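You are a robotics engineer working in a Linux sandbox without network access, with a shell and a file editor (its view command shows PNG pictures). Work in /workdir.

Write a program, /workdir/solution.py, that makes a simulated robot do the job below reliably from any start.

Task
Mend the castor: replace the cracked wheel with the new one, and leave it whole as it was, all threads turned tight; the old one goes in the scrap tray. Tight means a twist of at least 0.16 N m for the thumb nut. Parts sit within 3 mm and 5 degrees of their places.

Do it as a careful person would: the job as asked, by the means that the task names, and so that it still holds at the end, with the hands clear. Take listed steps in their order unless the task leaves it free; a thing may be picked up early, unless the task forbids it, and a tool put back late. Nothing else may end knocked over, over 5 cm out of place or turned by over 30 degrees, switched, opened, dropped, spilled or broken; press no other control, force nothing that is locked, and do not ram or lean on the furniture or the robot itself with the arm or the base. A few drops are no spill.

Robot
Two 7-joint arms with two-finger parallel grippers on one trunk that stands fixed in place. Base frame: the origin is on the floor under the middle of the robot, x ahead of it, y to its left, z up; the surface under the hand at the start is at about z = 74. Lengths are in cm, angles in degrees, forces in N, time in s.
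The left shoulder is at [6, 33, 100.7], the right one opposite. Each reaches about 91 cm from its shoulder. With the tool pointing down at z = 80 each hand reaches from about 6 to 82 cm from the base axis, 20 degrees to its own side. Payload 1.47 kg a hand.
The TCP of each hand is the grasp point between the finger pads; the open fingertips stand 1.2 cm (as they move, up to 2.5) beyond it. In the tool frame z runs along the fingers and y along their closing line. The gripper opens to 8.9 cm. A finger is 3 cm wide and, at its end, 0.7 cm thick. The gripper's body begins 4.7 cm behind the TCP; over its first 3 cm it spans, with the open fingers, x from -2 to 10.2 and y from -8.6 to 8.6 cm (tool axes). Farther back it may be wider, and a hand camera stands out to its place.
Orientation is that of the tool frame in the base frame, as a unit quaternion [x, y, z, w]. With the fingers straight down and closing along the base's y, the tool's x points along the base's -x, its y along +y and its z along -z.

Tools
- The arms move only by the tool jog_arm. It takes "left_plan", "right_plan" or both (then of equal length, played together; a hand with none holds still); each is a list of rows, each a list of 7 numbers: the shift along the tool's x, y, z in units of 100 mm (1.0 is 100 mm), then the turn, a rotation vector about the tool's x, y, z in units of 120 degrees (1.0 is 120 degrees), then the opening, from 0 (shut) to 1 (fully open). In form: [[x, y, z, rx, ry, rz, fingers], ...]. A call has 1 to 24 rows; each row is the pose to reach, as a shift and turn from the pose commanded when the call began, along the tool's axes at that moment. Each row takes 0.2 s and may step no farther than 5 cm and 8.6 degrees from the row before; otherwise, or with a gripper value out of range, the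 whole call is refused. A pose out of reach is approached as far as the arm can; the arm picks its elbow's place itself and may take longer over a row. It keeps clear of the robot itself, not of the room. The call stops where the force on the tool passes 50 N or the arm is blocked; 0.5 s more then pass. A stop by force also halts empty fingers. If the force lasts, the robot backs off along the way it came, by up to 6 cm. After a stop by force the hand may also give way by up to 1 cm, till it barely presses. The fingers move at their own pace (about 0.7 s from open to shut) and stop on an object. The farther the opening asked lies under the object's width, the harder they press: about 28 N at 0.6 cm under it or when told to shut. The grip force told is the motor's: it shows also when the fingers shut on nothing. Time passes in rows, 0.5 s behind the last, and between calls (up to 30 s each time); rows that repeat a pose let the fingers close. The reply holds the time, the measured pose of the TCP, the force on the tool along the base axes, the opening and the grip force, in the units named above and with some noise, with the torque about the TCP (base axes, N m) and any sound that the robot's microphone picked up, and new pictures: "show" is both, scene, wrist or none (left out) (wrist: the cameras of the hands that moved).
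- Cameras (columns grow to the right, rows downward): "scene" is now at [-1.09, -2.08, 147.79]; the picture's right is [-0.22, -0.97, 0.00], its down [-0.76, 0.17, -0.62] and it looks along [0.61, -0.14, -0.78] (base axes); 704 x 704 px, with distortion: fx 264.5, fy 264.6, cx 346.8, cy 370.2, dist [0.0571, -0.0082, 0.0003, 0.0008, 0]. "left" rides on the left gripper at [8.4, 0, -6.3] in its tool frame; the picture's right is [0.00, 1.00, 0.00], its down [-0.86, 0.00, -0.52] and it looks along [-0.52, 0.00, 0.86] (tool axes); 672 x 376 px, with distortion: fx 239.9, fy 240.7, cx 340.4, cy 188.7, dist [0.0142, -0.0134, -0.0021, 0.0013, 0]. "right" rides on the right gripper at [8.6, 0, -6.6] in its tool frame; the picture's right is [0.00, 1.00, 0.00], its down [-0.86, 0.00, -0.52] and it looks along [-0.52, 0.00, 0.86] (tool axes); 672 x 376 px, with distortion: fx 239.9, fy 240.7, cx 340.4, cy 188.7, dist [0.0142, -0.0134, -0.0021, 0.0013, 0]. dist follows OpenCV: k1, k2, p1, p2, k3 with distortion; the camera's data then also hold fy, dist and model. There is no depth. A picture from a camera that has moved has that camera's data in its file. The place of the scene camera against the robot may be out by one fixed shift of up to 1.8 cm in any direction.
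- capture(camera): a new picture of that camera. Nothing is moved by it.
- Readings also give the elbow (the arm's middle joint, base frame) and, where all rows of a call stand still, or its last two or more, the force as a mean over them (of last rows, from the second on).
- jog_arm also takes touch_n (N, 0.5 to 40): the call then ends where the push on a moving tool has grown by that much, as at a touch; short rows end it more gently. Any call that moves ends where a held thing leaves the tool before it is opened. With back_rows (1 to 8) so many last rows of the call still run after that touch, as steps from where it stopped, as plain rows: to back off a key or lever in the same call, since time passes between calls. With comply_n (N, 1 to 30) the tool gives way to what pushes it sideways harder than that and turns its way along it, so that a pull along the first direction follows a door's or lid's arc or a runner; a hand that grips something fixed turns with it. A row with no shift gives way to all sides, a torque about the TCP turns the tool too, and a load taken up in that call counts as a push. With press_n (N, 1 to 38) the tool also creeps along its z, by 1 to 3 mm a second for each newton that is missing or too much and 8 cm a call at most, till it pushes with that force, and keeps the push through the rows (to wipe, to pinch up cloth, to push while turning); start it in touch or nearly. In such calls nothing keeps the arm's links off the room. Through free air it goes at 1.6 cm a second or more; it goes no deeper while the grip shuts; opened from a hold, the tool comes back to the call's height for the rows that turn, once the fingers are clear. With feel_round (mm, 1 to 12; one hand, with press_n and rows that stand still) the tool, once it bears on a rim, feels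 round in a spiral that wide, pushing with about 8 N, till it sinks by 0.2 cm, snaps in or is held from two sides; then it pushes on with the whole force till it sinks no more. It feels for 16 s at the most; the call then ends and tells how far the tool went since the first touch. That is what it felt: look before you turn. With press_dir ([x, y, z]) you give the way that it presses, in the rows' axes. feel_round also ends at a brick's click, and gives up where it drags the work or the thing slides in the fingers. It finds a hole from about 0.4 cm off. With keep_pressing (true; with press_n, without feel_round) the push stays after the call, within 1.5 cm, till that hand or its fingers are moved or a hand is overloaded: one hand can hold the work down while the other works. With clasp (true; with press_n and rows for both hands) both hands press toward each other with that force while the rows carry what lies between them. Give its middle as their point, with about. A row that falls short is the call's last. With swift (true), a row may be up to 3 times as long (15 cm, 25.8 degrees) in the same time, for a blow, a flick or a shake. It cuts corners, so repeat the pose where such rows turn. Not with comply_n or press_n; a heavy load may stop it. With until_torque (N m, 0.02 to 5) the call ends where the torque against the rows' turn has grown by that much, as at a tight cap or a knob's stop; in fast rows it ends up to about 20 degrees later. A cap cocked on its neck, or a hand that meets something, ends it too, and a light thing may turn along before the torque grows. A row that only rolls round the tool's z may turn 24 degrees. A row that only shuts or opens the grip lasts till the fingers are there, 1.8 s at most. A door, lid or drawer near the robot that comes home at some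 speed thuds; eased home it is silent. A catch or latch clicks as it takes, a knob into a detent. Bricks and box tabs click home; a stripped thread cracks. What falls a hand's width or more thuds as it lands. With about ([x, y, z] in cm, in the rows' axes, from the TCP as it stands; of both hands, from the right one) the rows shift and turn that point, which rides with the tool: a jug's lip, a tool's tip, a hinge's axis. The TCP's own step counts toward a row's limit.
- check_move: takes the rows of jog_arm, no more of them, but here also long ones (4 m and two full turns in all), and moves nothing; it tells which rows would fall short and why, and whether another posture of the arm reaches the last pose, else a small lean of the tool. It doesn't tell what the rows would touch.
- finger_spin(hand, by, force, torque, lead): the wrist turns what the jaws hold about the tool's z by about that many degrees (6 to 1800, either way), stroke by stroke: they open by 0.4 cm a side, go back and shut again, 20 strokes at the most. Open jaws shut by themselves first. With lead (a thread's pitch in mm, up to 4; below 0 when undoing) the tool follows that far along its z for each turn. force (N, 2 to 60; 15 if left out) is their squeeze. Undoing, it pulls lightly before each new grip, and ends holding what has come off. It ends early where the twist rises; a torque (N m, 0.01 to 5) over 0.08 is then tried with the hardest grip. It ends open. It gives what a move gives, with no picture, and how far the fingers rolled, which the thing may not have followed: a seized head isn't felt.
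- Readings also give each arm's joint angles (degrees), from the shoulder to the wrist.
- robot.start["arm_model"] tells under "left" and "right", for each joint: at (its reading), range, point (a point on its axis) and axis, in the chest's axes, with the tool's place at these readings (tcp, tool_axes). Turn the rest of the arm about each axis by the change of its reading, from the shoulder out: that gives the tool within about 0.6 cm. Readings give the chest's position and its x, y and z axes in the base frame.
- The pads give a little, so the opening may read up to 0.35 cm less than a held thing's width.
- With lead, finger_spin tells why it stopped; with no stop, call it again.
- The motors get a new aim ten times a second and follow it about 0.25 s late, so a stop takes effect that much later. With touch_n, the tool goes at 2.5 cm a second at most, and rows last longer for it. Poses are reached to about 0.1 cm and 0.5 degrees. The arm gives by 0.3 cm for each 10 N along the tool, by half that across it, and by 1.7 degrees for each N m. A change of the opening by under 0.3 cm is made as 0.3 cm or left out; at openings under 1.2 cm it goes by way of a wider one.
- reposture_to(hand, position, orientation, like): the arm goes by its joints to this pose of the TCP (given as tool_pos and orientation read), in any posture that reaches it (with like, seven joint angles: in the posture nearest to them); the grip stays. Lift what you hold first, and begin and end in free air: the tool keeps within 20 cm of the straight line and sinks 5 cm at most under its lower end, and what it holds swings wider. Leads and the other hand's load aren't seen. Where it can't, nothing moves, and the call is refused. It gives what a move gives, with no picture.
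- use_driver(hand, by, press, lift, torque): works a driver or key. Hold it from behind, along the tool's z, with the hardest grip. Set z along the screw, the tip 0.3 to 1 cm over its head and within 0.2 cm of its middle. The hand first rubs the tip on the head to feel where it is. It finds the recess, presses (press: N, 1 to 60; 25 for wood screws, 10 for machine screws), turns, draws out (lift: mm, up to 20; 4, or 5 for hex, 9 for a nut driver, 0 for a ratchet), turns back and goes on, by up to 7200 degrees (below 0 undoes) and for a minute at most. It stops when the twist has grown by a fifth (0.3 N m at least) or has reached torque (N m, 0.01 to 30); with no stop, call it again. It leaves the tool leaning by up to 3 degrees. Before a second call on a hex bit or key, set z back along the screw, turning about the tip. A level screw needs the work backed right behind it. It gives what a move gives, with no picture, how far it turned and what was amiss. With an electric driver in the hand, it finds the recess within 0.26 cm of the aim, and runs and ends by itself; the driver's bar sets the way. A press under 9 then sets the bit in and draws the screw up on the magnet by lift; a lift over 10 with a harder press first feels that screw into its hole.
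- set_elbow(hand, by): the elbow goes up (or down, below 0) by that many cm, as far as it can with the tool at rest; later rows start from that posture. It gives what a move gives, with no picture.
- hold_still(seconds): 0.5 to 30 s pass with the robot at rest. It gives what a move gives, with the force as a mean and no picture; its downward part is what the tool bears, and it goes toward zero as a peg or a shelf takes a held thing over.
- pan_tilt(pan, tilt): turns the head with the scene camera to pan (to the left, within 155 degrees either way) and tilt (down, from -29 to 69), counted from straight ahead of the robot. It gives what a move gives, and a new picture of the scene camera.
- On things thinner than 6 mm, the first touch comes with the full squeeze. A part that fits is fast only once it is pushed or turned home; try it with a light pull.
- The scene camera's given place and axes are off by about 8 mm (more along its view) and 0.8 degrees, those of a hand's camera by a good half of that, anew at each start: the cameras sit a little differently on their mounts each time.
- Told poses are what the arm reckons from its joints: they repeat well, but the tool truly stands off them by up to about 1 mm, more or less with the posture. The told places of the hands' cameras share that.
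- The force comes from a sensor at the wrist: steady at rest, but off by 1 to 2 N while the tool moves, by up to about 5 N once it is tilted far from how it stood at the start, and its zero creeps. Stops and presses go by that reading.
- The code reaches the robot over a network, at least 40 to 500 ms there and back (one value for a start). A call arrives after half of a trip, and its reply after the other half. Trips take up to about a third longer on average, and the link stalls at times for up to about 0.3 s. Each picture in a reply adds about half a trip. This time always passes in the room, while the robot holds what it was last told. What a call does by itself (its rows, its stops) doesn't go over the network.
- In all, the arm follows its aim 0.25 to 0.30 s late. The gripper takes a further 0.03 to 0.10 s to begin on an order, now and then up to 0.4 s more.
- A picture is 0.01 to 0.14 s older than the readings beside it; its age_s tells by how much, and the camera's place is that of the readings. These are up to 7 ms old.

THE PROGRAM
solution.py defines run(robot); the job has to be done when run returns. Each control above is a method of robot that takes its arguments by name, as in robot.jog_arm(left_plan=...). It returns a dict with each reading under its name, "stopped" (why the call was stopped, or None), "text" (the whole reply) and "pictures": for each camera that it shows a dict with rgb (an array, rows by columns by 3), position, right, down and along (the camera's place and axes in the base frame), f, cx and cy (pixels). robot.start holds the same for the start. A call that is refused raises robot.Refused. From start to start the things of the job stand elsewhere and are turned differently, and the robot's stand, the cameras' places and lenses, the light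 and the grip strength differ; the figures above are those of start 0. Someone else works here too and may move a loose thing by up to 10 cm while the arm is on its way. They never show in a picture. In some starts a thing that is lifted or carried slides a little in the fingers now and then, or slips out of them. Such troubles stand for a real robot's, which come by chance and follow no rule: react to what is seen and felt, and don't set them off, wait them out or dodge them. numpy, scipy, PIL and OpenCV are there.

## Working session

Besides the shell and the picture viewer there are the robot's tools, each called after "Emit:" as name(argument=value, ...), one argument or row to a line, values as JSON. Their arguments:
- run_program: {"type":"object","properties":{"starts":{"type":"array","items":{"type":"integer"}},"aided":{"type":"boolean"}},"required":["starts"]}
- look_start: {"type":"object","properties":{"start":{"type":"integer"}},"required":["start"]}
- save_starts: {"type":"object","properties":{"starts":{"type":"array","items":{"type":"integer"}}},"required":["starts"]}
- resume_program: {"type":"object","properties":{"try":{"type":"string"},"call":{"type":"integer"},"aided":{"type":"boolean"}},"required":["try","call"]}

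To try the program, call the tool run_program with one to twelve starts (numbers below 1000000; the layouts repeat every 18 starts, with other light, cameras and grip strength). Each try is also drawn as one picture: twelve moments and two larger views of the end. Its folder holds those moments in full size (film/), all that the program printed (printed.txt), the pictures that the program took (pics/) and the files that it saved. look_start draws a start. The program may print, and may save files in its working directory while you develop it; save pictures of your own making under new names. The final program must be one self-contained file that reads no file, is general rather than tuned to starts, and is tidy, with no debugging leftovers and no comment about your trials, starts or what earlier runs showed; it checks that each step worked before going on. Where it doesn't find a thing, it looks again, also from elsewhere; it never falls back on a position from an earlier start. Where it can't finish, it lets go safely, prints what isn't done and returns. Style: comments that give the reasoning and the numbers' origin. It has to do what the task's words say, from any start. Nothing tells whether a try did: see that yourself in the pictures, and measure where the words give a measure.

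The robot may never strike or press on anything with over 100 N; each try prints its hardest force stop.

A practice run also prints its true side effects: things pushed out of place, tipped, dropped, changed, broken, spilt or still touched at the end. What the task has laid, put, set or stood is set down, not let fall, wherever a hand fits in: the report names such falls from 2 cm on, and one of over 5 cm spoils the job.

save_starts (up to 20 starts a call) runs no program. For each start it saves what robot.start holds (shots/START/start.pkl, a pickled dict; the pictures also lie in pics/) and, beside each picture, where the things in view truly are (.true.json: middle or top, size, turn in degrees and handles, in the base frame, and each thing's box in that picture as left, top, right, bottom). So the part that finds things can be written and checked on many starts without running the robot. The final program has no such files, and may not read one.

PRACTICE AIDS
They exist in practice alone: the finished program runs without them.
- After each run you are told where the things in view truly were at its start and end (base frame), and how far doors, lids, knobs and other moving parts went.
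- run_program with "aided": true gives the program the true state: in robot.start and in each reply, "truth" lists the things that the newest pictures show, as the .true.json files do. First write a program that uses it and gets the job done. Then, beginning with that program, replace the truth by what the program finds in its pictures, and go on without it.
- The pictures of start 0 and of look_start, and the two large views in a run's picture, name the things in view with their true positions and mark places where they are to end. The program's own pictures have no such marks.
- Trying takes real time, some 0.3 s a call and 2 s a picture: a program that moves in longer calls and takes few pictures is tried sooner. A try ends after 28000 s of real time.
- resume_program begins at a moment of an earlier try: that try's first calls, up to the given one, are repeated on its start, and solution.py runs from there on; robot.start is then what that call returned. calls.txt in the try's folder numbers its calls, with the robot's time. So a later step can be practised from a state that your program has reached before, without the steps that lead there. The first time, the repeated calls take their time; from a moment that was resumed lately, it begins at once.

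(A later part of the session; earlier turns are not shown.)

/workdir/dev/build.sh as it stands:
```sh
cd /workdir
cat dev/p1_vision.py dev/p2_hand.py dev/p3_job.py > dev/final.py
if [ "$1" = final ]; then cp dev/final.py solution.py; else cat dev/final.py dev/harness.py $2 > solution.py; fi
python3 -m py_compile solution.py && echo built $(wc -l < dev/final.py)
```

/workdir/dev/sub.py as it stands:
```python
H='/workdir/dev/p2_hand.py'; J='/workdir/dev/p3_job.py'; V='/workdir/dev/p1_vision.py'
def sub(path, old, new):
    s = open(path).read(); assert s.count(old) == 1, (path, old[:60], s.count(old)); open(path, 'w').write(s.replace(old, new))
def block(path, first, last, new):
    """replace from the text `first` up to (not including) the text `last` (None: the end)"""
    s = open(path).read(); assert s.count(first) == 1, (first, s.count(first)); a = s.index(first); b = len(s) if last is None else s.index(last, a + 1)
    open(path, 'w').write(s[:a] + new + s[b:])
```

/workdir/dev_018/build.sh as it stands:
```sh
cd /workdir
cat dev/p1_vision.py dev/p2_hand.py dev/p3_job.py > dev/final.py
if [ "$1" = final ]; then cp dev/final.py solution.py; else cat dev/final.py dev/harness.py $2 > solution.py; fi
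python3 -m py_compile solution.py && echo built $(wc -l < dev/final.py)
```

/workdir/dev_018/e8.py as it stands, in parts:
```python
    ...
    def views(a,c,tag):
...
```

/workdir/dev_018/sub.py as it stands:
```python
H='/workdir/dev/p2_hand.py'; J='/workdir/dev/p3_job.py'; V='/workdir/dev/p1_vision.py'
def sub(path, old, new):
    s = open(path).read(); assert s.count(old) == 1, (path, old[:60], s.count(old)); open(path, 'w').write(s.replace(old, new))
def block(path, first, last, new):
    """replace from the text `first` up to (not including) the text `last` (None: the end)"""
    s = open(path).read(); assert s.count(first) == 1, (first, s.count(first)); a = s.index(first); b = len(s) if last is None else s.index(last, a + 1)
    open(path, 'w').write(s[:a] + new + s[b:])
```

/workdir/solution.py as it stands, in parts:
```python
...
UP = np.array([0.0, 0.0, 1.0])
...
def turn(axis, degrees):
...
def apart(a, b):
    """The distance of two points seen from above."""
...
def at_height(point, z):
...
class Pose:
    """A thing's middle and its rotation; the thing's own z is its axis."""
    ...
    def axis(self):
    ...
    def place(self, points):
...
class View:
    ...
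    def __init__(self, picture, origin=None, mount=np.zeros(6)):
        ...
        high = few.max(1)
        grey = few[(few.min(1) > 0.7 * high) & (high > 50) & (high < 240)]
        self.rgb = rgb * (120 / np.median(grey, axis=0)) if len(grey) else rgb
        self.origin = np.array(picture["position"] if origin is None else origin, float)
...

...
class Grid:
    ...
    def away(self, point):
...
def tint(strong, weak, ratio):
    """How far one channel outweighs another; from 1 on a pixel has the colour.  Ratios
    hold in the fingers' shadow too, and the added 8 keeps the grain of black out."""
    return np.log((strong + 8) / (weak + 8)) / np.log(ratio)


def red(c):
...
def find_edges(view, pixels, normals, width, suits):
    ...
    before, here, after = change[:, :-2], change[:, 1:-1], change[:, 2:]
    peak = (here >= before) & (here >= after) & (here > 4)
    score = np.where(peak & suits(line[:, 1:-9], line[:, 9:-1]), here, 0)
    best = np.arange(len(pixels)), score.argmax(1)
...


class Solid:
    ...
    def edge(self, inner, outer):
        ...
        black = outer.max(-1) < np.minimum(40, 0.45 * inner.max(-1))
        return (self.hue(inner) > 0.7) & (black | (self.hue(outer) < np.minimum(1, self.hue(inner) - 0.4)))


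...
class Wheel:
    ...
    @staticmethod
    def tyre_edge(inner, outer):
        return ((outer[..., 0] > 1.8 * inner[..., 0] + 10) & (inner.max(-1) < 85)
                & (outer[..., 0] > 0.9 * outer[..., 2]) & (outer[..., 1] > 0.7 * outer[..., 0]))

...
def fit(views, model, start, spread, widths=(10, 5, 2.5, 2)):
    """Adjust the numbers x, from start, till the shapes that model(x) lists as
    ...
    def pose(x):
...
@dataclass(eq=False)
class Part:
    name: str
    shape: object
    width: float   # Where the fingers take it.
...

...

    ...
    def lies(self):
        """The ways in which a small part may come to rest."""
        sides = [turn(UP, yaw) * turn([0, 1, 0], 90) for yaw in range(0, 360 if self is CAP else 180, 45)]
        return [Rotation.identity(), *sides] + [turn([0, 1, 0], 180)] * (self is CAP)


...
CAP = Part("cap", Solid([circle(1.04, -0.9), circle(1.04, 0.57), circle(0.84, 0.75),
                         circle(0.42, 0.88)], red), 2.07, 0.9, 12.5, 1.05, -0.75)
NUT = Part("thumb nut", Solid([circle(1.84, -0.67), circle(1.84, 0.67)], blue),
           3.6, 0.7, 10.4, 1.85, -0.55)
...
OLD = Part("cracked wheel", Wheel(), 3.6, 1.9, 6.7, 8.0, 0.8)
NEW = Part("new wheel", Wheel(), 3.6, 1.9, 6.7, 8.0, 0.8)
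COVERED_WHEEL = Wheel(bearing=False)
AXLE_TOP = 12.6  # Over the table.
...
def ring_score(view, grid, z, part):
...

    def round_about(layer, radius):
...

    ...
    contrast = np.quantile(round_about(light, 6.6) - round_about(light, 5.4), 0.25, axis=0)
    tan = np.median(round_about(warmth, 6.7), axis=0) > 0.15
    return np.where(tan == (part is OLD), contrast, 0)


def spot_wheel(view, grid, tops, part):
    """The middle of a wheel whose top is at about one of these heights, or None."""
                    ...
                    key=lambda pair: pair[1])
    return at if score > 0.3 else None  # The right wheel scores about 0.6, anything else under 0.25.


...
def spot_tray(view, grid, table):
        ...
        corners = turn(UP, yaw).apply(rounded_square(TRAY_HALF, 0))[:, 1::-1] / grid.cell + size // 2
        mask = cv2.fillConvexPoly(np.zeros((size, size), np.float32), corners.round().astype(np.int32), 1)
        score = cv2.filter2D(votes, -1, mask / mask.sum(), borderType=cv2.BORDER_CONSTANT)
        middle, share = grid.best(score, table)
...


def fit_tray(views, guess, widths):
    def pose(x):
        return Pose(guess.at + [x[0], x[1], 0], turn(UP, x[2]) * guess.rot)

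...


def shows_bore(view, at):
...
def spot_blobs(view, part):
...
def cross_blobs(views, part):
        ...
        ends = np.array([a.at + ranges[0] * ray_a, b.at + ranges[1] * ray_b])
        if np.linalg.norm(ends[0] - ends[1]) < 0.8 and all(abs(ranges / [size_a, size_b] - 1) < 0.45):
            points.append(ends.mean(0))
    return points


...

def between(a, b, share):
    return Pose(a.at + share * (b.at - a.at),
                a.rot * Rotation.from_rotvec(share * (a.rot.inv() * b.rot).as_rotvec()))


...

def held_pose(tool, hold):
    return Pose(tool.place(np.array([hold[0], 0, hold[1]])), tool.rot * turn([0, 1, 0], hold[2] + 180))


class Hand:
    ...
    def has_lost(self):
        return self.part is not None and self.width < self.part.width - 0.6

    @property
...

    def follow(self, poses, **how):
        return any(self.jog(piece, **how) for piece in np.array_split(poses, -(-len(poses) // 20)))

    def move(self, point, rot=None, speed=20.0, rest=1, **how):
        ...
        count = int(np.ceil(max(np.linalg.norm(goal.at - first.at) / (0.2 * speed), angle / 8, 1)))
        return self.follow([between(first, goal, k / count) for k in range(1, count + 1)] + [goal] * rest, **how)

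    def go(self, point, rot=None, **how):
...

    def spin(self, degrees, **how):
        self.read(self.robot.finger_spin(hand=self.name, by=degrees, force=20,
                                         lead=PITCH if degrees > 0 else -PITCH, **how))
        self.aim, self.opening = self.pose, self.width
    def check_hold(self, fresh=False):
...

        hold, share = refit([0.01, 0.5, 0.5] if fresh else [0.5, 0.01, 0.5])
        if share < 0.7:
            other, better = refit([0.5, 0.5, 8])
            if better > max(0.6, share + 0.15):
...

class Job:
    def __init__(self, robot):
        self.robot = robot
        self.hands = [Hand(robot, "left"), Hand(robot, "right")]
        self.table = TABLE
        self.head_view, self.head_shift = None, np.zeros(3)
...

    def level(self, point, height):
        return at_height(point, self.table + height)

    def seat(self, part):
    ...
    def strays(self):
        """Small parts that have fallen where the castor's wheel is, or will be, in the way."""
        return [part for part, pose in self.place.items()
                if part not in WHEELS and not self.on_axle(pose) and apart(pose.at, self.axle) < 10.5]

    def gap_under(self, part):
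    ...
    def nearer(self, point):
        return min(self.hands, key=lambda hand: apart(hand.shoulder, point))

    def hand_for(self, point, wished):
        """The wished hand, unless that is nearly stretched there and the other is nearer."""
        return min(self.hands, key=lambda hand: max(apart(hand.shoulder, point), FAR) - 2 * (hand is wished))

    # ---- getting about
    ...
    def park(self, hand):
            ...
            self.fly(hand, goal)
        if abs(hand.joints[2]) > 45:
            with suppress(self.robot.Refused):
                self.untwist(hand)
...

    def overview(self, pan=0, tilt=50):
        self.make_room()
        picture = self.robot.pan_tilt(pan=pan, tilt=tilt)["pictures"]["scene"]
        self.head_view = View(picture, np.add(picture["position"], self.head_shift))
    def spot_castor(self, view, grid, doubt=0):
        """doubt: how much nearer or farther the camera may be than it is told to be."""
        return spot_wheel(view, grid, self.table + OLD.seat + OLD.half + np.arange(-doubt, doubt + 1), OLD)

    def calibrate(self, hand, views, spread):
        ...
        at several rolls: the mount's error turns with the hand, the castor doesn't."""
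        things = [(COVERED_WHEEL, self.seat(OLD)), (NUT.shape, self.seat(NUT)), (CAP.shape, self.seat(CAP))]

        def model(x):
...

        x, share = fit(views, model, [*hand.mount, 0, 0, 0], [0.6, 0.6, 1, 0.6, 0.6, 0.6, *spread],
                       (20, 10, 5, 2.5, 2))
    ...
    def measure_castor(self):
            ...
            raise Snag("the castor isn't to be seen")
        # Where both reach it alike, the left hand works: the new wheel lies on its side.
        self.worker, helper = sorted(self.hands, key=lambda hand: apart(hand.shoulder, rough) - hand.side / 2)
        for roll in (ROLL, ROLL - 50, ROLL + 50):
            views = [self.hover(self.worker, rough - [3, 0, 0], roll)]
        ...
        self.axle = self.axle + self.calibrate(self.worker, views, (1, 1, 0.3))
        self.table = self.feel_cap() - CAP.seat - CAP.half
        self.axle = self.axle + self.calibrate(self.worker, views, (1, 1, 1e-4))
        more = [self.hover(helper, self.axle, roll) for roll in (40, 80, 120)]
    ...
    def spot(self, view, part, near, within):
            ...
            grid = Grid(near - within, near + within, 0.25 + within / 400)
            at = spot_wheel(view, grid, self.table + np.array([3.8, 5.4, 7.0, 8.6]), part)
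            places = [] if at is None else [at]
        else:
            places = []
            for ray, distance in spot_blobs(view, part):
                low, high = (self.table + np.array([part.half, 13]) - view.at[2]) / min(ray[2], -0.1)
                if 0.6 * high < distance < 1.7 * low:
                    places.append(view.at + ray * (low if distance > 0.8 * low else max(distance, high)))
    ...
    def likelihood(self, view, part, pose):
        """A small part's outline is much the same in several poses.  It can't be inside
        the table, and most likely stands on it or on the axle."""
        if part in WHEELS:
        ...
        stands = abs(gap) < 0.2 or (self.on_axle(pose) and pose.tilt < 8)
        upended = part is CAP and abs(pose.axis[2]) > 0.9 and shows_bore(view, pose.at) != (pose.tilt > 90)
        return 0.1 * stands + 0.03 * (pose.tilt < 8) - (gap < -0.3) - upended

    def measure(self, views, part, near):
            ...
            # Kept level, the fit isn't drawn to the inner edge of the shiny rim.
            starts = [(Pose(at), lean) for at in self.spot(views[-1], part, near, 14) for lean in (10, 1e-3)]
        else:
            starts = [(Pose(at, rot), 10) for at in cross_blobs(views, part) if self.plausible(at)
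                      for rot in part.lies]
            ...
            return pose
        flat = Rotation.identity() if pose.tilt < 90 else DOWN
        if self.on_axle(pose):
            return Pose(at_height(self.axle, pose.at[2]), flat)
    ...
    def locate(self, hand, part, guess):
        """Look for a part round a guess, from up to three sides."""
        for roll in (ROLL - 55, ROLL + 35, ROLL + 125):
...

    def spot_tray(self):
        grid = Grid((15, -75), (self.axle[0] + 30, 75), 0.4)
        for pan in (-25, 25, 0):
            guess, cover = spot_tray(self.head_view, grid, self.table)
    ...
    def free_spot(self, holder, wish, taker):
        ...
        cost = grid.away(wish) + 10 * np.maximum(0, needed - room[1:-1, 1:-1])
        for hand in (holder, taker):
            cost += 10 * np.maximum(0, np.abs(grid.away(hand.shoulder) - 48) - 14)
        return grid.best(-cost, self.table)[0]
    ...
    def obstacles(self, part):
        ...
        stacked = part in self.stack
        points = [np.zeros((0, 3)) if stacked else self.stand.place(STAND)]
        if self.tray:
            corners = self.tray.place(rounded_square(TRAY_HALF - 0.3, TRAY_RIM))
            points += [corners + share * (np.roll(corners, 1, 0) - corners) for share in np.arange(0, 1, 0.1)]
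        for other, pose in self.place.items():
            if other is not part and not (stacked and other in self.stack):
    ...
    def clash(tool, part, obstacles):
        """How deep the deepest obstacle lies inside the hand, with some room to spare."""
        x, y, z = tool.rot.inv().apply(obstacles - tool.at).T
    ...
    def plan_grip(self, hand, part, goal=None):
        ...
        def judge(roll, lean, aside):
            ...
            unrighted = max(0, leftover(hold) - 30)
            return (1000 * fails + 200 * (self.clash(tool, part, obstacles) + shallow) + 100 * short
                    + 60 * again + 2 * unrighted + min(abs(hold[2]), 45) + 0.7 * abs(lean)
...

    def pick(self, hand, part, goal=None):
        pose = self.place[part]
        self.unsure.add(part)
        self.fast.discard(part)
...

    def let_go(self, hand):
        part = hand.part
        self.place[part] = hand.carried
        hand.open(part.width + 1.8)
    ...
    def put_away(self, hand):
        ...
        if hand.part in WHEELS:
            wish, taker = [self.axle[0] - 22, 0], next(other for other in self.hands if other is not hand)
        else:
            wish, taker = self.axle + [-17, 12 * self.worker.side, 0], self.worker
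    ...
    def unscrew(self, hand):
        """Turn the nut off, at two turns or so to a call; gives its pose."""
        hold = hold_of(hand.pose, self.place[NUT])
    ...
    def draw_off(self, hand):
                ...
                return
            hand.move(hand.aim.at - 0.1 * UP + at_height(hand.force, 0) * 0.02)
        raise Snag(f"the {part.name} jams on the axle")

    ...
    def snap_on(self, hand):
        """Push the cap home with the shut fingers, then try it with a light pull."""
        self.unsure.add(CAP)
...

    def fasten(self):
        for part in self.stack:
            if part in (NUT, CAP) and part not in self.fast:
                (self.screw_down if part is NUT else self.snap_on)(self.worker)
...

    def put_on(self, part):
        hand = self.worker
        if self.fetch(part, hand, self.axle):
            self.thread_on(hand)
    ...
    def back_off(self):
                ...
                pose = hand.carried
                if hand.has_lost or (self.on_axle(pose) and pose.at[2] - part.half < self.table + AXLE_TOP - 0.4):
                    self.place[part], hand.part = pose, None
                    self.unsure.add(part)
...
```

View /workdir/runs/024_start74/film.png

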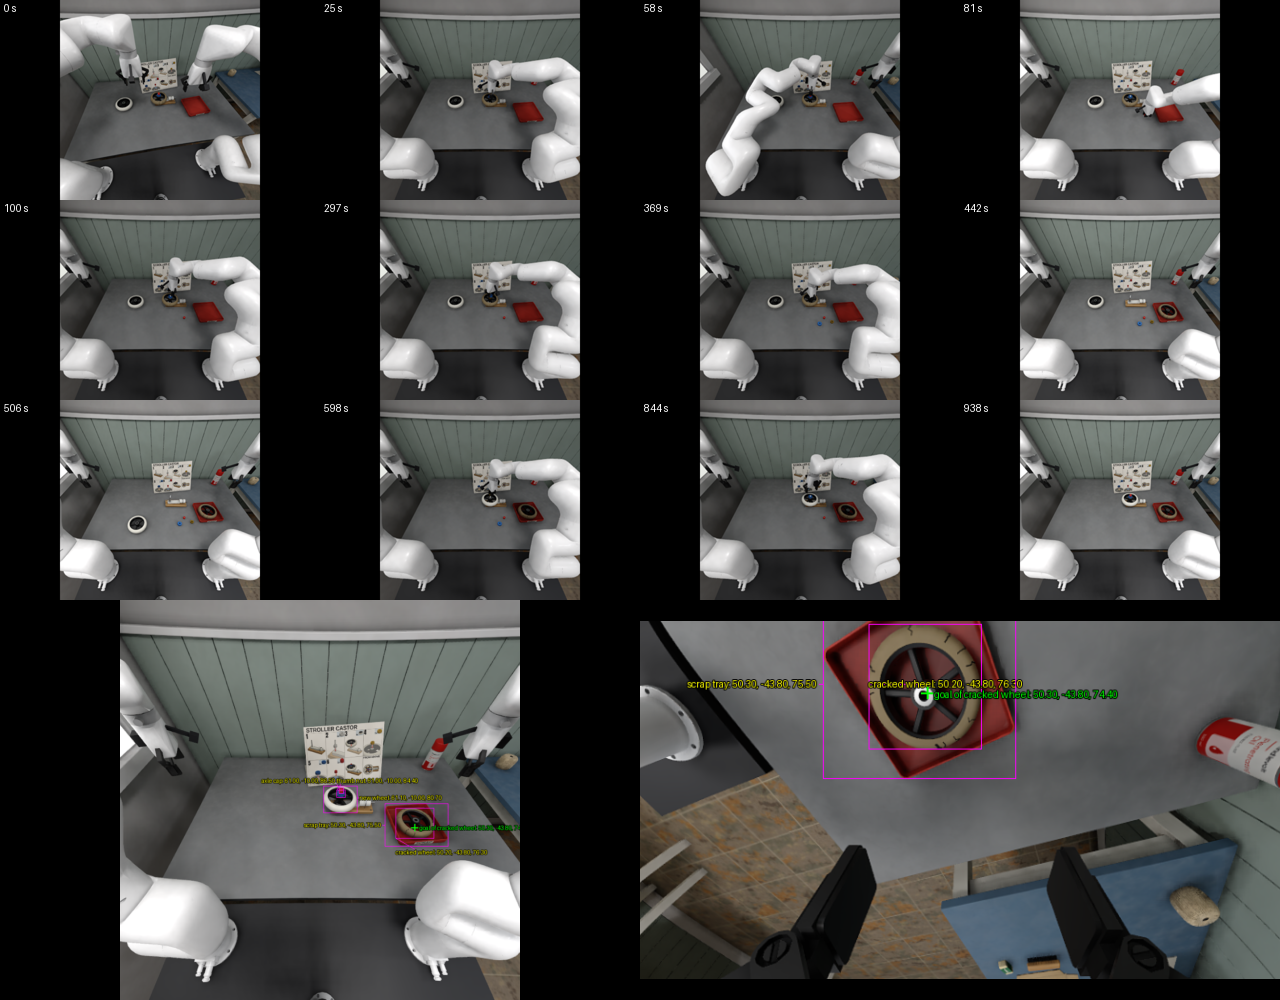

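```bash
cd /workdir; cp -r dev dev_024; cat > /tmp/e4.py <<'EOF'
exec(open('/workdir/dev/sub.py').read())
# ---- vision
sub(V, '''        grey = few[(few.min(1) > 0.7 * high) & (high > 50) & (high < 240)]
''', '''        # Most pixels that are nearly grey, and neither black nor burnt out, are the table's.
        grey = few[(few.min(1) > 0.7 * high) & (high > 50) & (high < 240)]
''')
sub(V, '''    """How far one channel outweighs another; from 1 on a pixel has the colour.  Ratios
    hold in the fingers' shadow too, and the added 8 keeps the grain of black out."""''',
'''    """How far one channel outweighs another; from 1 on a pixel has the colour.  Each ratio
    lies between the thing's own and that of its surroundings.  Ratios hold in the
    fingers' shadow too, and the added 8 keeps the grain of black out."""''')
sub(V, "    peak = (here >= before) & (here >= after) & (here > 4)\n",
       "    peak = (here >= before) & (here >= after) & (here > 4)  # Less than 4 levels is grain.\n")
sub(V, '''        return (self.hue(inner) > 0.7) & (black | (self.hue(outer) < np.minimum(1, self.hue(inner) - 0.4)))
''', '''        within = self.hue(inner)
        return (within > 0.7) & (black | (self.hue(outer) < np.minimum(1, within - 0.4)))
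''')
sub(V, '''    def tyre_edge(inner, outer):
''', '''    def tyre_edge(inner, outer):
        """Black inside; outside white or tan, but neither the nut's blue nor the tray's red."""
''')
sub(V, '''class Part:
    name: str''', '''class Part:
    """One of the castor's loose parts."""
    name: str''')
sub(V, '''        sides = [turn(UP, yaw) * turn([0, 1, 0], 90) for yaw in range(0, 360 if self is CAP else 180, 45)]
        return [Rotation.identity(), *sides] + [turn([0, 1, 0], 180)] * (self is CAP)
''', '''        yaws = range(0, 360 if self is CAP else 180, 45)
        sides = [turn(UP, yaw) * turn([0, 1, 0], 90) for yaw in yaws]
        return [Rotation.identity(), *sides] + [turn([0, 1, 0], 180)] * (self is CAP)
''')
sub(V, "    tan = np.median(round_about(warmth, 6.7), axis=0) > 0.15\n",
       "    tan = np.median(round_about(warmth, 6.7), axis=0) > 0.15  # The old tyre; the new is white.\n")
sub(V, '''    return at if score > 0.3 else None  # The right wheel scores about 0.6, anything else under 0.25.
''', '''    # A tyre is about twice as light as its rim, a score of 0.7; ask for nearly half of that.
    return at if score > 0.3 else None
''')
sub(V, '''def fit_tray(views, guess, widths):
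''', '''def fit_tray(views, guess, widths):
    """The tray stands flat, so only its place and turn are fitted."""
''')
sub(V, '''        mask = cv2.fillConvexPoly(np.zeros((size, size), np.float32), corners.round().astype(np.int32), 1)
''', '''        mask = np.zeros((size, size), np.float32)
        cv2.fillConvexPoly(mask, corners.round().astype(np.int32), 1)
''')
sub(V, '''        if np.linalg.norm(ends[0] - ends[1]) < 0.8 and all(abs(ranges / [size_a, size_b] - 1) < 0.45):
''', '''        # A half-hidden patch has its middle off by some mm and looks too far away.
        if np.linalg.norm(ends[0] - ends[1]) < 0.8 and all(abs(ranges / [size_a, size_b] - 1) < 0.45):
''')
# ---- hand
sub(H, '''def between(a, b, share):
''', '''def between(a, b, share):
    """The pose that share of the way from a to b."""
''')
sub(H, '''def held_pose(tool, hold):
''', '''def held_pose(tool, hold):
    """The reverse of hold_of."""
''')
sub(H, '''        return self.part is not None and self.width < self.part.width - 0.6
''', '''        """The pads give by 0.35 cm at most, so fingers shut well beyond that are empty."""
        return self.part is not None and self.width < self.part.width - 0.6
''')
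sub(H, '''    def follow(self, poses, **how):
''', '''    def follow(self, poses, **how):
        """Twenty rows of 8 degrees keep a call under half a turn, and within its limits."""
''')
sub(H, '''        return self.follow([between(first, goal, k / count) for k in range(1, count + 1)] + [goal] * rest, **how)
''', '''        poses = [between(first, goal, k / count) for k in range(1, count + 1)]
        return self.follow(poses + [goal] * rest, **how)
''')
sub(H, '''    def spin(self, degrees, **how):
''', '''    def spin(self, degrees, **how):
        """Turn the nut with the wrist, following its thread."""
''')
sub(H, '''        hold, share = refit([0.01, 0.5, 0.5] if fresh else [0.5, 0.01, 0.5])
        if share < 0.7:
''', '''        hold, share = refit([0.01, 0.5, 0.5] if fresh else [0.5, 0.01, 0.5])
        if share < 0.7:  # A poor match: it may have swung round between the pads.
''')
# ---- job
sub(J, '''class Job:
    def __init__''', '''class Job:
    """What is known of the work.  Each step is chosen afresh from that, so a part that
    slips or is moved is simply found again and its step redone."""

    def __init__''')
sub(J, '''    def level(self, point, height):
''', '''    def level(self, point, height):
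        """The point at this height over the table."""
''')
sub(J, '''        """Small parts that have fallen where the castor's wheel is, or will be, in the way."""
        return [part for part, pose in self.place.items()
                if part not in WHEELS and not self.on_axle(pose) and apart(pose.at, self.axle) < 10.5]
''', '''        """Small parts that have fallen where the castor's wheel is, or will be, in the way:
        within its radius and a finger's width."""
        return [part for part, pose in self.place.items()
                if part not in WHEELS and not self.on_axle(pose) and apart(pose.at, self.axle) < 10.5]
''')
sub(J, '''        return min(self.hands, key=lambda hand: max(apart(hand.shoulder, point), FAR) - 2 * (hand is wished))
''', '''        return min(self.hands,
                   key=lambda hand: max(apart(hand.shoulder, point), FAR) - 2 * (hand is wished))
''')
sub(J, '''        if abs(hand.joints[2]) > 45:
''', '''        if abs(hand.joints[2]) > 45:  # The elbow has drifted to the side.
''')
sub(J, '''    def overview(self, pan=0, tilt=50):
''', '''    def overview(self, pan=0, tilt=50):
        """A picture of the whole table with the head, the arms out of its way."""
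''')
sub(J, '''        return spot_wheel(view, grid, self.table + OLD.seat + OLD.half + np.arange(-doubt, doubt + 1), OLD)
''', '''        top = self.table + OLD.seat + OLD.half
        return spot_wheel(view, grid, top + np.arange(-doubt, doubt + 1), OLD)
''')
sub(J, '''        things = [(COVERED_WHEEL, self.seat(OLD)), (NUT.shape, self.seat(NUT)), (CAP.shape, self.seat(CAP))]
''', '''        things = [(COVERED_WHEEL, self.seat(OLD)), *((part.shape, self.seat(part)) for part in (NUT, CAP))]
''')
sub(J, '''        x, share = fit(views, model, [*hand.mount, 0, 0, 0], [0.6,''', '''        # A hand's camera is off by about 0.5 cm and 0.5 degrees, and more along its view.
        x, share = fit(views, model, [*hand.mount, 0, 0, 0], [0.6,''')
sub(J, '''        # Where both reach it alike, the left hand works: the new wheel lies on its side.
        self.worker, helper = sorted(self.hands, key=lambda hand: apart(hand.shoulder, rough) - hand.side / 2)
''', '''        # The nearer hand does the fine work; a tie goes to the left one.
        self.worker, helper = sorted(self.hands,
                                     key=lambda hand: apart(hand.shoulder, rough) - hand.side / 2)
''')
sub(J, '''        self.table = self.feel_cap() - CAP.seat - CAP.half
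''', '''        # Pictures from one height can't tell the castor's height from the lens's; a touch can.
        self.table = self.feel_cap() - CAP.seat - CAP.half
''')
sub(J, '''            at = spot_wheel(view, grid, self.table + np.array([3.8, 5.4, 7.0, 8.6]), part)
''', '''            tops = np.linspace(2 * part.half, part.seat + part.half, 4)  # From lying to fitted.
            at = spot_wheel(view, grid, self.table + tops, part)
''')
sub(J, '''            for ray, distance in spot_blobs(view, part):
''', '''            for ray, distance in spot_blobs(view, part):
                # Its size has to suit some height between the table and the axle's end.
''')
sub(J, '''        upended = part is CAP and abs(pose.axis[2]) > 0.9 and shows_bore(view, pose.at) != (pose.tilt > 90)
        return 0.1 * stands + 0.03 * (pose.tilt < 8) - (gap < -0.3) - upended
''', '''        wrong_way_up = (part is CAP and abs(pose.axis[2]) > 0.9
                        and shows_bore(view, pose.at) != (pose.tilt > 90))
        return 0.1 * stands + 0.03 * (pose.tilt < 8) - (gap < -0.3) - wrong_way_up
''')
sub(J, '''        """A small part's outline is much the same in several poses.  It can't be inside
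        the table, and most likely stands on it or on the axle."""''', '''        """A bonus on a fit's share, as a small part's outline is much the same in several
        poses.  It can't be inside the table, and most likely stands on it or on the axle."""''')
sub(J, '''            starts = [(Pose(at), lean) for at in self.spot(views[-1], part, near, 14) for lean in (10, 1e-3)]
''', '''            starts = [(Pose(at), lean) for at in self.spot(views[-1], part, near, 14)
                      for lean in (10, 1e-3)]
''')
sub(J, '''        flat = Rotation.identity() if pose.tilt < 90 else DOWN
''', '''        # The axle and the table tell a flat part's pose better than the pictures do.
        flat = Rotation.identity() if pose.tilt < 90 else DOWN
''')
sub(J, '''        """Look for a part round a guess, from up to three sides."""''',
       '''        """Look for a part within 22 cm of a guess, which is about what the camera takes in,
        from up to three sides.  A roll of 55 degrees moves the lens by 8 cm for a second view."""''')
sub(J, '''    def spot_tray(self):
''', '''    def spot_tray(self):
        """The tray's rough pose, as the head sees it."""
''')
sub(J, '''        for hand in (holder, taker):
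''', '''        for hand in (holder, taker):  # Well inside the reach, so that it can be looked at too.
''')
sub(J, '''        """How deep the deepest obstacle lies inside the hand, with some room to spare."""''',
       '''        """How deep the deepest obstacle lies inside the hand.  The sizes are the gripper's
        told ones, with 0.2 cm to spare at the fingers and 0.7 cm at the body."""''')
sub(J, '''            return (1000 * fails + 200''', '''            # The weights rank the wishes: reach, then clearance, then the goal, then plainness.
            return (1000 * fails + 200''')
sub(J, '''    def pick(self, hand, part, goal=None):
''', '''    def pick(self, hand, part, goal=None):
        """Take a part from where it is known to be, and lift it clear."""
''')
sub(J, '''    def let_go(self, hand):
''', '''    def let_go(self, hand):
        """Open just enough to leave the part, and rise, slowly till the tips are past it."""
''')
sub(J, '''            wish, taker = [self.axle[0] - 22, 0], next(other for other in self.hands if other is not hand)
''', '''            wish, taker = [self.axle[0] - 22, 0], self.hands[hand is self.hands[0]]
''') if False else None
sub(J, '''        """Turn the nut off, at two turns or so to a call; gives its pose."""''',
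       '''        """Turn the nut off; gives its pose.  Its six turns take three calls or so."""''')
sub(J, '''            hand.move(hand.aim.at - 0.1 * UP + at_height(hand.force, 0) * 0.02)
''', '''            # Give way to the sideways push, by about as much as it bends the arm.
            hand.move(hand.aim.at - 0.1 * UP + at_height(hand.force, 0) * 0.02)
''')
sub(J, '''        """Push the cap home with the shut fingers, then try it with a light pull."""''',
       '''        """Push the cap home with the shut fingers, then try it with a light pull.  Push fits
        take 6 to 30 N, so the second push is over that."""''')
sub(J, '''    def fasten(self):
''', '''    def fasten(self):
        """Make fast whatever sits loose on the axle."""
''')
sub(J, '''    def put_on(self, part):
''', '''    def put_on(self, part):
        """Bring a part onto the axle, and look where it has ended up."""
''')
sub(J, '''                if hand.has_lost or (self.on_axle(pose) and pose.at[2] - part.half < self.table + AXLE_TOP - 0.4):
''', '''                threaded = self.on_axle(pose) and pose.at[2] - part.half < self.table + AXLE_TOP - 0.4
                if hand.has_lost or threaded:
''')
EOF
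python3 /tmp/e4.py && sh dev/build.sh final && awk 'length>108{print FILENAME": "FNR": "length}' solution.py; grep -n -i "start\b\|trial\|earlier\|debug\|open(" solution.py | grep -v "hand.open\|def open" | cut -c1-140
```

```text
built 1442
solution.py: 1049: 110
203:        start, end = hull, np.roll(hull, -1)
204:        sides = pixels[end] - pixels[start]
211:        points = self.corners[start[side]] * rest + self.corners[end[side]] * (1 - rest)
268:def fit(views, model, start, spread, widths=(10, 5, 2.5, 2)):
269:    """Adjust the numbers x, from start, till the shapes that model(x) lists as
271:    number may be at the start.  Gives x and the share of the outlines that agree
273:    start = np.array(start, float)
284:        return np.append(np.sign(miss) * scale * np.sqrt(np.log1p(miss ** 2)), (x - start) / spread)
286:    x = start
509:        start = robot.start
512:        self.shoulder = np.add(start["chest position"], start["arm_model"][name]["point"][0])
514:        self.read(start)
945:        fits = [fit_pose(views, part.shape, start, (1, 1, 1), lean) for start, lean in starts]
```

```bash
cd /workdir; sed -n 1049p solution.py; python3 - <<'EOF'
exec(open('/workdir/dev/sub.py').read())
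sub(V, "# A tyre is about twice as light as its rim, a score of 0.7; ask for nearly half of that.", "# A tyre is nearly twice as light as its rim, which scores 0.6; half of that will do.")
sub(J, '''        points = [np.zeros((0, 3)) if stacked''', '''        points = [np.zeros((0, 3)) if stacked''')
sub(J, '''            points += [corners + share * (np.roll(corners, 1, 0) - corners) for share in np.arange(0, 1, 0.1)]
''', '''            sides = np.roll(corners, 1, 0) - corners
            points += [corners + share * sides for share in np.arange(0, 1, 0.1)]
''')
EOF
sh dev/build.sh final; awk 'length>108{print FNR": "length}' solution.py; python3 - <<'EOF'
import ast,collections
src=open('/workdir/solution.py').read(); t=ast.parse(src)
names=collections.Counter()
for n in ast.walk(t):
    if isinstance(n,ast.Name) and isinstance(n.ctx,ast.Load): names[n.id]+=1
    if isinstance(n,ast.Attribute) and isinstance(n.ctx,ast.Load): names[n.attr]+=1
for n in ast.walk(t):
    if isinstance(n,(ast.FunctionDef,ast.ClassDef)) and not names[n.name] and not n.name.startswith('__'): print('unused def',n.name)
    if isinstance(n,ast.Name) and isinstance(n.ctx,ast.Store) and not names[n.id] and n.id!='_': print('unused var',n.id,n.lineno)
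    if isinstance(n,ast.Attribute) and isinstance(n.ctx,ast.Store) and not names[n.attr]: print('unused attr',n.attr,n.lineno)
    if isinstance(n,ast.alias) and not names[(n.asname or n.name)]: print('unused import',n.name)
EOF
```

```text
            points += [corners + share * (np.roll(corners, 1, 0) - corners) for share in np.arange(0, 1, 0.1)]
built 1443
```

Emit:
run_program(
  starts=[1000,1001,1002,1003,1004,1005,1006,1007,1008,1009,1010,1011],
)

```text
start 1000: the program ran to its end; ended at 937 s after 321 calls; force stops 0; side effects: none; picture: runs/025_start1000/film.png
truly, at the start (base frame, cm): new wheel middle [65.4, 24.7, 75.9], turned 81.0 degrees; brass collar middle [61.0, 0.0, 83.1], turned -90.0 degrees; thumb nut middle [61.0, 0.0, 84.4], turned -90.0 degrees; axle cap middle [61.0, 0.0, 86.5], turned -90.0 degrees; cracked wheel middle [61.0, 0.0, 80.7], turned -90.0 degrees; scrap tray top [54.0, -33.4, 74.4], turned -77.0 degrees
truly, at the end (base frame, cm): new wheel middle [61.1, 0.0, 80.7], turned 58.0 degrees; brass collar middle [61.0, 0.0, 83.1], turned -86.0 degrees; thumb nut middle [61.0, 0.0, 84.4], turned 98.0 degrees; axle cap middle [61.0, 0.0, 86.5], turned -91.0 degrees; cracked wheel middle [54.0, -33.3, 76.3], turned -150.0 degrees; scrap tray top [54.0, -33.4, 74.4], turned -77.0 degrees; scrap tray middle [54.0, -33.4, 75.5], turned -77.0 degrees; lid middle [93.0, -56.0, 89.3], turned -105.0 degrees
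Done: the castor is mended and the cracked wheel is in the tray.

start 1001: the program ran to its end; ended at 928 s after 350 calls; force stops 0; side effects: none; picture: runs/025_start1001/film.png
truly, at the start (base frame, cm): new wheel middle [66.2, 28.2, 75.9], turned 14.0 degrees; brass collar middle [71.0, 10.0, 83.1], turned -90.0 degrees; thumb nut middle [71.0, 10.0, 84.4], turned -90.0 degrees; axle cap middle [71.0, 10.0, 86.5], turned -90.0 degrees; cracked wheel middle [71.0, 10.0, 80.7], turned -90.0 degrees; scrap tray top [59.5, -24.1, 74.4], turned -78.0 degrees; scrap tray middle [59.5, -24.1, 75.5], turned -78.0 degrees
truly, at the end (base frame, cm): new wheel middle [71.0, 10.0, 80.7], turned -1.0 degrees; brass collar middle [71.0, 10.0, 83.1], turned 10.0 degrees; thumb nut middle [71.0, 10.0, 84.4], turned 141.0 degrees; axle cap middle [71.0, 10.0, 86.5], turned -89.0 degrees; cracked wheel middle [59.5, -24.1, 76.3], turned -136.0 degrees; scrap tray top [59.5, -24.1, 74.4], turned -78.0 degrees; scrap tray middle [59.5, -24.1, 75.5], turned -78.0 degrees
Done: the castor is mended and the cracked wheel is in the tray.

start 1002: the program ran to its end; ended at 1010 s after 319 calls; force stops 0; side effects: none; picture: runs/025_start1002/film.png
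truly, at the start (base frame, cm): new wheel middle [62.4, 27.4, 75.9], turned 179.0 degrees; brass collar middle [66.0, 5.0, 83.1], turned -90.0 degrees; thumb nut middle [66.0, 5.0, 84.4], turned -90.0 degrees; axle cap middle [66.0, 5.0, 86.5], turned -90.0 degrees; cracked wheel middle [66.0, 5.0, 80.7], turned -90.0 degrees; scrap tray top [53.0, -23.7, 74.4], turned -60.0 degrees; scrap tray middle [53.0, -23.7, 75.5], turned -60.0 degrees
truly, at the end (base frame, cm): new wheel middle [66.0, 5.0, 80.7], turned 160.0 degrees; brass collar middle [66.0, 5.0, 83.1], turned -89.0 degrees; thumb nut middle [66.0, 5.0, 84.4], turned 89.0 degrees; axle cap middle [66.0, 5.0, 86.5], turned -91.0 degrees; cracked wheel middle [52.9, -23.6, 76.3], turned -139.0 degrees; scrap tray top [53.0, -23.7, 74.4], turned -60.0 degrees; scrap tray middle [53.0, -23.7, 75.5], turned -60.0 degrees
Done: the castor is mended and the cracked wheel is in the tray.

start 1003: the program ran to its end; ended at 980 s after 321 calls; force stops 0; side effects: none; picture: runs/025_start1003/film.png
truly, at the start (base frame, cm): new wheel middle [51.9, 25.5, 75.9], turned -15.0 degrees; brass collar middle [61.0, 10.0, 83.1], turned -90.0 degrees; thumb nut middle [61.0, 10.0, 84.4], turned -90.0 degrees; axle cap middle [61.0, 10.0, 86.5], turned -90.0 degrees; cracked wheel middle [61.0, 10.0, 80.7], turned -90.0 degrees; scrap tray top [57.3, -19.5, 74.4], turned -84.0 degrees; scrap tray middle [57.3, -19.5, 75.5], turned -84.0 degrees
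truly, at the end (base frame, cm): new wheel middle [61.1, 10.0, 80.7], turned -29.0 degrees; brass collar middle [61.0, 10.0, 83.1], turned -87.0 degrees; thumb nut middle [61.0, 10.0, 84.4], turned 83.0 degrees; axle cap middle [61.0, 10.0, 86.6], turned -90.0 degrees; cracked wheel middle [57.3, -19.4, 76.3], turned -143.0 degrees; scrap tray top [57.3, -19.5, 74.4], turned -84.0 degrees; lid middle [93.0, -46.0, 89.3], turned -105.0 degrees; scrap tray middle [57.3, -19.5, 75.5], turned -84.0 degrees
Done: the castor is mended and the cracked wheel is in the tray.

start 1004: the program ran to its end; ended at 966 s after 355 calls; force stops 0; side effects: none; picture: runs/025_start1004/film.png
truly, at the start (base frame, cm): new wheel middle [55.4, 27.7, 75.9], turned 167.0 degrees; brass collar middle [61.0, 5.0, 83.1], turned -90.0 degrees; thumb nut middle [61.0, 5.0, 84.4], turned -90.0 degrees; axle cap middle [61.0, 5.0, 86.5], turned -90.0 degrees; cracked wheel middle [61.0, 5.0, 80.7], turned -90.0 degrees; scrap tray top [53.7, -29.1, 74.4], turned -72.0 degrees; scrap tray middle [53.7, -29.1, 75.5], turned -72.0 degrees
truly, at the end (base frame, cm): new wheel middle [61.0, 5.0, 80.7], turned 146.0 degrees; brass collar middle [61.0, 5.0, 83.1], turned -83.0 degrees; thumb nut middle [61.0, 5.0, 84.4], turned 81.0 degrees; axle cap middle [61.0, 5.0, 86.5], turned 33.0 degrees; cracked wheel middle [53.7, -29.1, 76.3], turned -148.0 degrees; scrap tray top [53.7, -29.1, 74.4], turned -72.0 degrees; scrap tray middle [53.7, -29.1, 75.5], turned -72.0 degrees; lid middle [93.0, -51.0, 89.3], turned -105.0 degrees
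Done: the castor is mended and the cracked wheel is in the tray.

start 1005: the program ran to its end; ended at 995 s after 324 calls; force stops 0; side effects: none; picture: runs/025_start1005/film.png
truly, at the start (base frame, cm): new wheel middle [51.4, 25.0, 75.9], turned -89.0 degrees; brass collar middle [71.0, 10.0, 83.1], turned -90.0 degrees; thumb nut middle [71.0, 10.0, 84.4], turned -90.0 degrees; axle cap middle [71.0, 10.0, 86.5], turned -90.0 degrees; cracked wheel middle [71.0, 10.0, 80.7], turned -90.0 degrees; scrap tray top [69.5, -23.5, 74.4], turned -119.0 degrees
truly, at the end (base frame, cm): new wheel middle [71.0, 9.9, 80.7], turned -98.0 degrees; brass collar middle [71.0, 9.9, 83.1], turned -90.0 degrees; thumb nut middle [71.0, 10.0, 84.4], turned 86.0 degrees; axle cap middle [71.0, 10.0, 86.5], turned -90.0 degrees; cracked wheel middle [69.5, -23.4, 76.3], turned -137.0 degrees; scrap tray top [69.5, -23.5, 74.4], turned -119.0 degrees; scrap tray middle [69.5, -23.5, 75.5], turned -119.0 degrees
Done: the castor is mended and the cracked wheel is in the tray.

start 1006: the program ran to its end; ended at 961 s after 324 calls; force stops 0; side effects: none; picture: runs/025_start1006/film.png
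truly, at the start (base frame, cm): new wheel middle [58.0, 24.5, 75.9], turned -115.0 degrees; brass collar middle [66.0, 5.0, 83.1], turned -90.0 degrees; thumb nut middle [66.0, 5.0, 84.4], turned -90.0 degrees; axle cap middle [66.0, 5.0, 86.5], turned -90.0 degrees; cracked wheel middle [66.0, 5.0, 80.7], turned -90.0 degrees; scrap tray top [76.5, -25.6, 74.4], turned -117.0 degrees
truly, at the end (base frame, cm): new wheel middle [66.0, 5.0, 80.7], turned -130.0 degrees; brass collar middle [66.0, 5.0, 83.1], turned -89.0 degrees; thumb nut middle [66.0, 5.0, 84.4], turned 95.0 degrees; axle cap middle [66.0, 5.0, 86.5], turned -90.0 degrees; cracked wheel middle [76.5, -25.4, 76.3], turned 124.0 degrees; scrap tray top [76.5, -25.6, 74.4], turned -117.0 degrees
Done: the castor is mended and the cracked wheel is in the tray.

start 1007: the program ran to its end; ended at 1010 s after 321 calls; force stops 0; side effects: none; picture: runs/025_start1007/film.png
truly, at the start (base frame, cm): new wheel middle [58.3, 21.4, 75.9], turned -103.0 degrees; brass collar middle [66.0, 0.0, 83.1], turned -90.0 degrees; thumb nut middle [66.0, 0.0, 84.4], turned -90.0 degrees; axle cap middle [66.0, 0.0, 86.5], turned -90.0 degrees; cracked wheel middle [66.0, 0.0, 80.7], turned -90.0 degrees; scrap tray top [63.9, -36.0, 74.4], turned -90.0 degrees
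truly, at the end (base frame, cm): new wheel middle [66.0, 0.0, 80.7], turned -119.0 degrees; brass collar middle [66.0, -0.1, 83.1], turned -88.0 degrees; thumb nut middle [66.0, 0.0, 84.4], turned 99.0 degrees; axle cap middle [66.0, 0.0, 86.5], turned -90.0 degrees; cracked wheel middle [63.9, -35.9, 76.3], turned -144.0 degrees; scrap tray top [63.9, -36.0, 74.4], turned -90.0 degrees; scrap tray middle [63.9, -36.0, 75.5], turned -90.0 degrees
Done: the castor is mended and the cracked wheel is in the tray.

start 1008: the program ran to its end; ended at 874 s after 291 calls; force stops 0; side effects: none; picture: runs/025_start1008/film.png
truly, at the start (base frame, cm): new wheel middle [47.6, 14.4, 75.9], turned -88.0 degrees; brass collar middle [66.0, -5.0, 83.1], turned -90.0 degrees; thumb nut middle [66.0, -5.0, 84.4], turned -90.0 degrees; axle cap middle [66.0, -5.0, 86.5], turned -90.0 degrees; cracked wheel middle [66.0, -5.0, 80.7], turned -90.0 degrees; scrap tray top [65.8, -37.2, 74.4], turned -71.0 degrees
truly, at the end (base frame, cm): new wheel middle [66.0, -5.0, 80.7], turned -112.0 degrees; brass collar middle [66.0, -5.0, 83.1], turned -91.0 degrees; thumb nut middle [66.0, -5.0, 84.4], turned -82.0 degrees; axle cap middle [66.0, -5.0, 86.5], turned -90.0 degrees; cracked wheel middle [65.8, -37.1, 76.3], turned -123.0 degrees; scrap tray top [65.8, -37.2, 74.4], turned -71.0 degrees; scrap tray middle [65.8, -37.2, 75.5], turned -71.0 degrees
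Done: the castor is mended and the cracked wheel is in the tray.

start 1009: the program ran to its end; ended at 905 s after 321 calls; force stops 0; side effects: none; picture: runs/025_start1009/film.png
truly, at the start (base frame, cm): new wheel middle [67.7, 34.4, 75.9], turned -79.0 degrees; brass collar middle [66.0, 10.0, 83.1], turned -90.0 degrees; thumb nut middle [66.0, 10.0, 84.4], turned -90.0 degrees; axle cap middle [66.0, 10.0, 86.5], turned -90.0 degrees; cracked wheel middle [66.0, 10.0, 80.7], turned -90.0 degrees; scrap tray top [65.9, -26.2, 74.4], turned -100.0 degrees
truly, at the end (base frame, cm): new wheel middle [66.0, 10.0, 80.7], turned -101.0 degrees; brass collar middle [66.0, 10.0, 83.1], turned -85.0 degrees; thumb nut middle [66.0, 10.0, 84.4], turned 86.0 degrees; axle cap middle [66.0, 10.0, 86.5], turned -90.0 degrees; cracked wheel middle [65.9, -26.2, 76.3], turned -144.0 degrees; scrap tray top [65.9, -26.2, 74.4], turned -100.0 degrees; scrap tray middle [65.9, -26.2, 75.5], turned -100.0 degrees
Done: the castor is mended and the cracked wheel is in the tray.

start 1010: the program ran to its end; ended at 887 s after 316 calls; force stops 0; side effects: none; picture: runs/025_start1010/film.png
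truly, at the start (base frame, cm): new wheel middle [62.3, 24.0, 75.9], turned -29.0 degrees; brass collar middle [61.0, -10.0, 83.1], turned -90.0 degrees; thumb nut middle [61.0, -10.0, 84.4], turned -90.0 degrees; axle cap middle [61.0, -10.0, 86.5], turned -90.0 degrees; cracked wheel middle [61.0, -10.0, 80.7], turned -90.0 degrees; scrap tray top [50.3, -43.8, 74.4], turned -85.0 degrees; scrap tray middle [50.3, -43.8, 75.5], turned -85.0 degrees
truly, at the end (base frame, cm): axle spacer middle [61.0, -10.0, 78.2], turned -90.0 degrees; new wheel middle [61.0, -10.0, 80.7], turned -85.0 degrees; thumb nut middle [61.0, -10.0, 84.4], turned -78.0 degrees; axle cap middle [61.0, -10.0, 86.5], turned -89.0 degrees; cracked wheel middle [50.2, -43.7, 76.3], turned -126.0 degrees; scrap tray top [50.3, -43.8, 74.4], turned -85.0 degrees; scrap tray middle [50.3, -43.8, 75.5], turned -85.0 degrees
Done: the castor is mended and the cracked wheel is in the tray.

start 1011: the program ran to its end; ended at 901 s after 316 calls; force stops 0; side effects: none; picture: runs/025_start1011/film.png
truly, at the start (base frame, cm): new wheel middle [60.1, 16.4, 75.9], turned -167.0 degrees; brass collar middle [61.0, -5.0, 83.1], turned -90.0 degrees; thumb nut middle [61.0, -5.0, 84.4], turned -90.0 degrees; axle cap middle [61.0, -5.0, 86.5], turned -90.0 degrees; cracked wheel middle [61.0, -5.0, 80.7], turned -90.0 degrees; scrap tray top [47.9, -34.2, 74.4], turned -115.0 degrees; scrap tray middle [47.9, -34.2, 75.5], turned -115.0 degrees
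truly, at the end (base frame, cm): axle spacer middle [61.0, -5.0, 78.2], turned -90.0 degrees; new wheel middle [61.0, -5.0, 80.7], turned 146.0 degrees; brass collar middle [61.0, -5.0, 83.1], turned -92.0 degrees; thumb nut middle [61.0, -5.0, 84.4], turned -83.0 degrees; axle cap middle [61.0, -5.0, 86.6], turned -89.0 degrees; cracked wheel middle [48.0, -34.1, 76.3], turned -119.0 degrees; scrap tray top [47.9, -34.2, 74.4], turned -115.0 degrees; scrap tray middle [47.9, -34.2, 75.5], turned -115.0 degrees; lid middle [93.0, -61.0, 89.3], turned -105.0 degrees
Done: the castor is mended and the cracked wheel is in the tray.
```

```bash
cd /workdir; cp solution.py dev/solution_025.py; head -5 runs/025_start1001/calls.txt; ls runs/025_start1001; cat > dev/x_fall.py <<'EOF'

# fault injection: the wheels fall straight into their final places
_FALL = {OLD, NEW}; _put_down = Job.put_down; _touch = Hand.touch; _J = []
def _release(hand):
    part = hand.part; _FALL.remove(part)
    hand.read(hand.robot.jog_arm(**{hand.name + '_plan': [[0] * 6 + [(part.width + 1.5) / FULL_OPEN]] * 4}))
    _LOG.append(f'DROP {part.name}')
    hand.jog([hand.aim] * 3)
def _fall(self, hand, spot):
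    if hand.part is OLD and OLD in _FALL and self.tray and apart(spot, self.tray.at) < 1:
        self.carry(hand, spot + 11 * UP); _release(hand)
    return _put_down(self, hand, spot)
Job.put_down = _fall
def _fall_touch(self, shift, *a, **k):
    r = _touch(self, shift, *a, **k)
    if self.part is NEW and NEW in _FALL and abs(shift[2] + 0.95) < 1e-6: _release(self)
    return r
Hand.touch = _fall_touch
EOF
sh dev/build.sh dev dev/x_fall.py
```

```text
1 3.8 s jog_arm
2 4.8 s jog_arm
3 6.9 s reposture_to
4 10.5 s jog_arm
5 11.6 s pan_tilt
calls.txt
film
film.png
pics
printed.txt
solution.py
built 1443
```

Emit:
run_program(
  starts=[65,75],
  aided=true,
)

```text
start 65: the program ran to its end; ended at 930 s after 317 calls; force stops 0; side effects: sw worn was dropped, not set down; picture: runs/026_start65/film.png
truly, at the start (base frame, cm): new wheel middle [66.2, 28.2, 75.9], turned 14.0 degrees; brass collar middle [71.0, 10.0, 83.1], turned -90.0 degrees; thumb nut middle [71.0, 10.0, 84.4], turned -90.0 degrees; axle cap middle [71.0, 10.0, 86.5], turned -90.0 degrees; cracked wheel middle [71.0, 10.0, 80.7], turned -90.0 degrees; scrap tray top [59.5, -24.1, 74.4], turned -77.0 degrees
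truly, at the end (base frame, cm): new wheel middle [71.0, 10.0, 80.7], turned -1.0 degrees; brass collar middle [71.0, 10.0, 83.1], turned -90.0 degrees; thumb nut middle [71.0, 10.0, 84.4], turned 89.0 degrees; axle cap middle [71.0, 10.0, 86.6], turned -89.0 degrees; cracked wheel middle [59.6, -23.8, 76.3], turned -136.0 degrees; scrap tray top [59.5, -24.1, 74.4], turned -77.0 degrees; scrap tray middle [59.5, -24.1, 75.5], turned -77.0 degrees
Done: the castor is mended and the cracked wheel is in the tray.
snags: 2 ['134 t=447.9 SNAG in put_down: the cracked wheel has left the fingers', '169 t=514.5 SNAG in thread_on: the new wheel has left the fingers'] cpu 26 elbow (113.78, 53) tilts [0, 0, 0, 0, 0]

start 75: the program ran to its end; ended at 2212 s after 901 calls; force stops 0; side effects: sw cap is still touched; sw worn was dropped, not set down; picture: runs/026_start75/film.png
truly, at the start (base frame, cm): new wheel middle [60.1, 16.4, 75.9], turned -167.0 degrees; brass collar middle [61.0, -5.0, 83.1], turned -90.0 degrees; thumb nut middle [61.0, -5.0, 84.4], turned -90.0 degrees; axle cap middle [61.0, -5.0, 86.5], turned -90.0 degrees; cracked wheel middle [61.0, -5.0, 80.7], turned -90.0 degrees; scrap tray top [47.9, -34.2, 74.4], turned -115.0 degrees; scrap tray middle [47.9, -34.2, 75.5], turned -115.0 degrees
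truly, at the end (base frame, cm): axle spacer middle [61.0, -5.0, 78.2], turned -90.0 degrees; new wheel middle [61.0, -5.0, 80.7], turned 144.0 degrees; thumb nut middle [61.0, -5.0, 84.4], turned -83.0 degrees; axle cap middle [16.9, 6.5, 74.4], turned 162.0 degrees; cracked wheel middle [48.0, -34.1, 76.3], turned -120.0 degrees; scrap tray top [47.9, -34.2, 74.4], turned -115.0 degrees; scrap tray middle [47.9, -34.2, 75.5], turned -115.0 degrees; lid middle [93.0, -61.0, 89.3], turned -105.0 degrees
Not done (the fingers met something on their way to the cap): the cap isn't fitted
snags: 31 ['38 t=79.2 SNAG in put_down: the cap has left the fingers', '116 t=401.9 SNAG in put_down: the cracked wheel has left the fingers', '176 t=507.8 SNAG in thread_on: the new wheel has left the fingers', '289 t=849.2 SNAG in reach_for: the fingers met something on their way to the cap'] cpu 105 elbow (109.81, 468) tilts [0, 0, 0, 110, 0]
```

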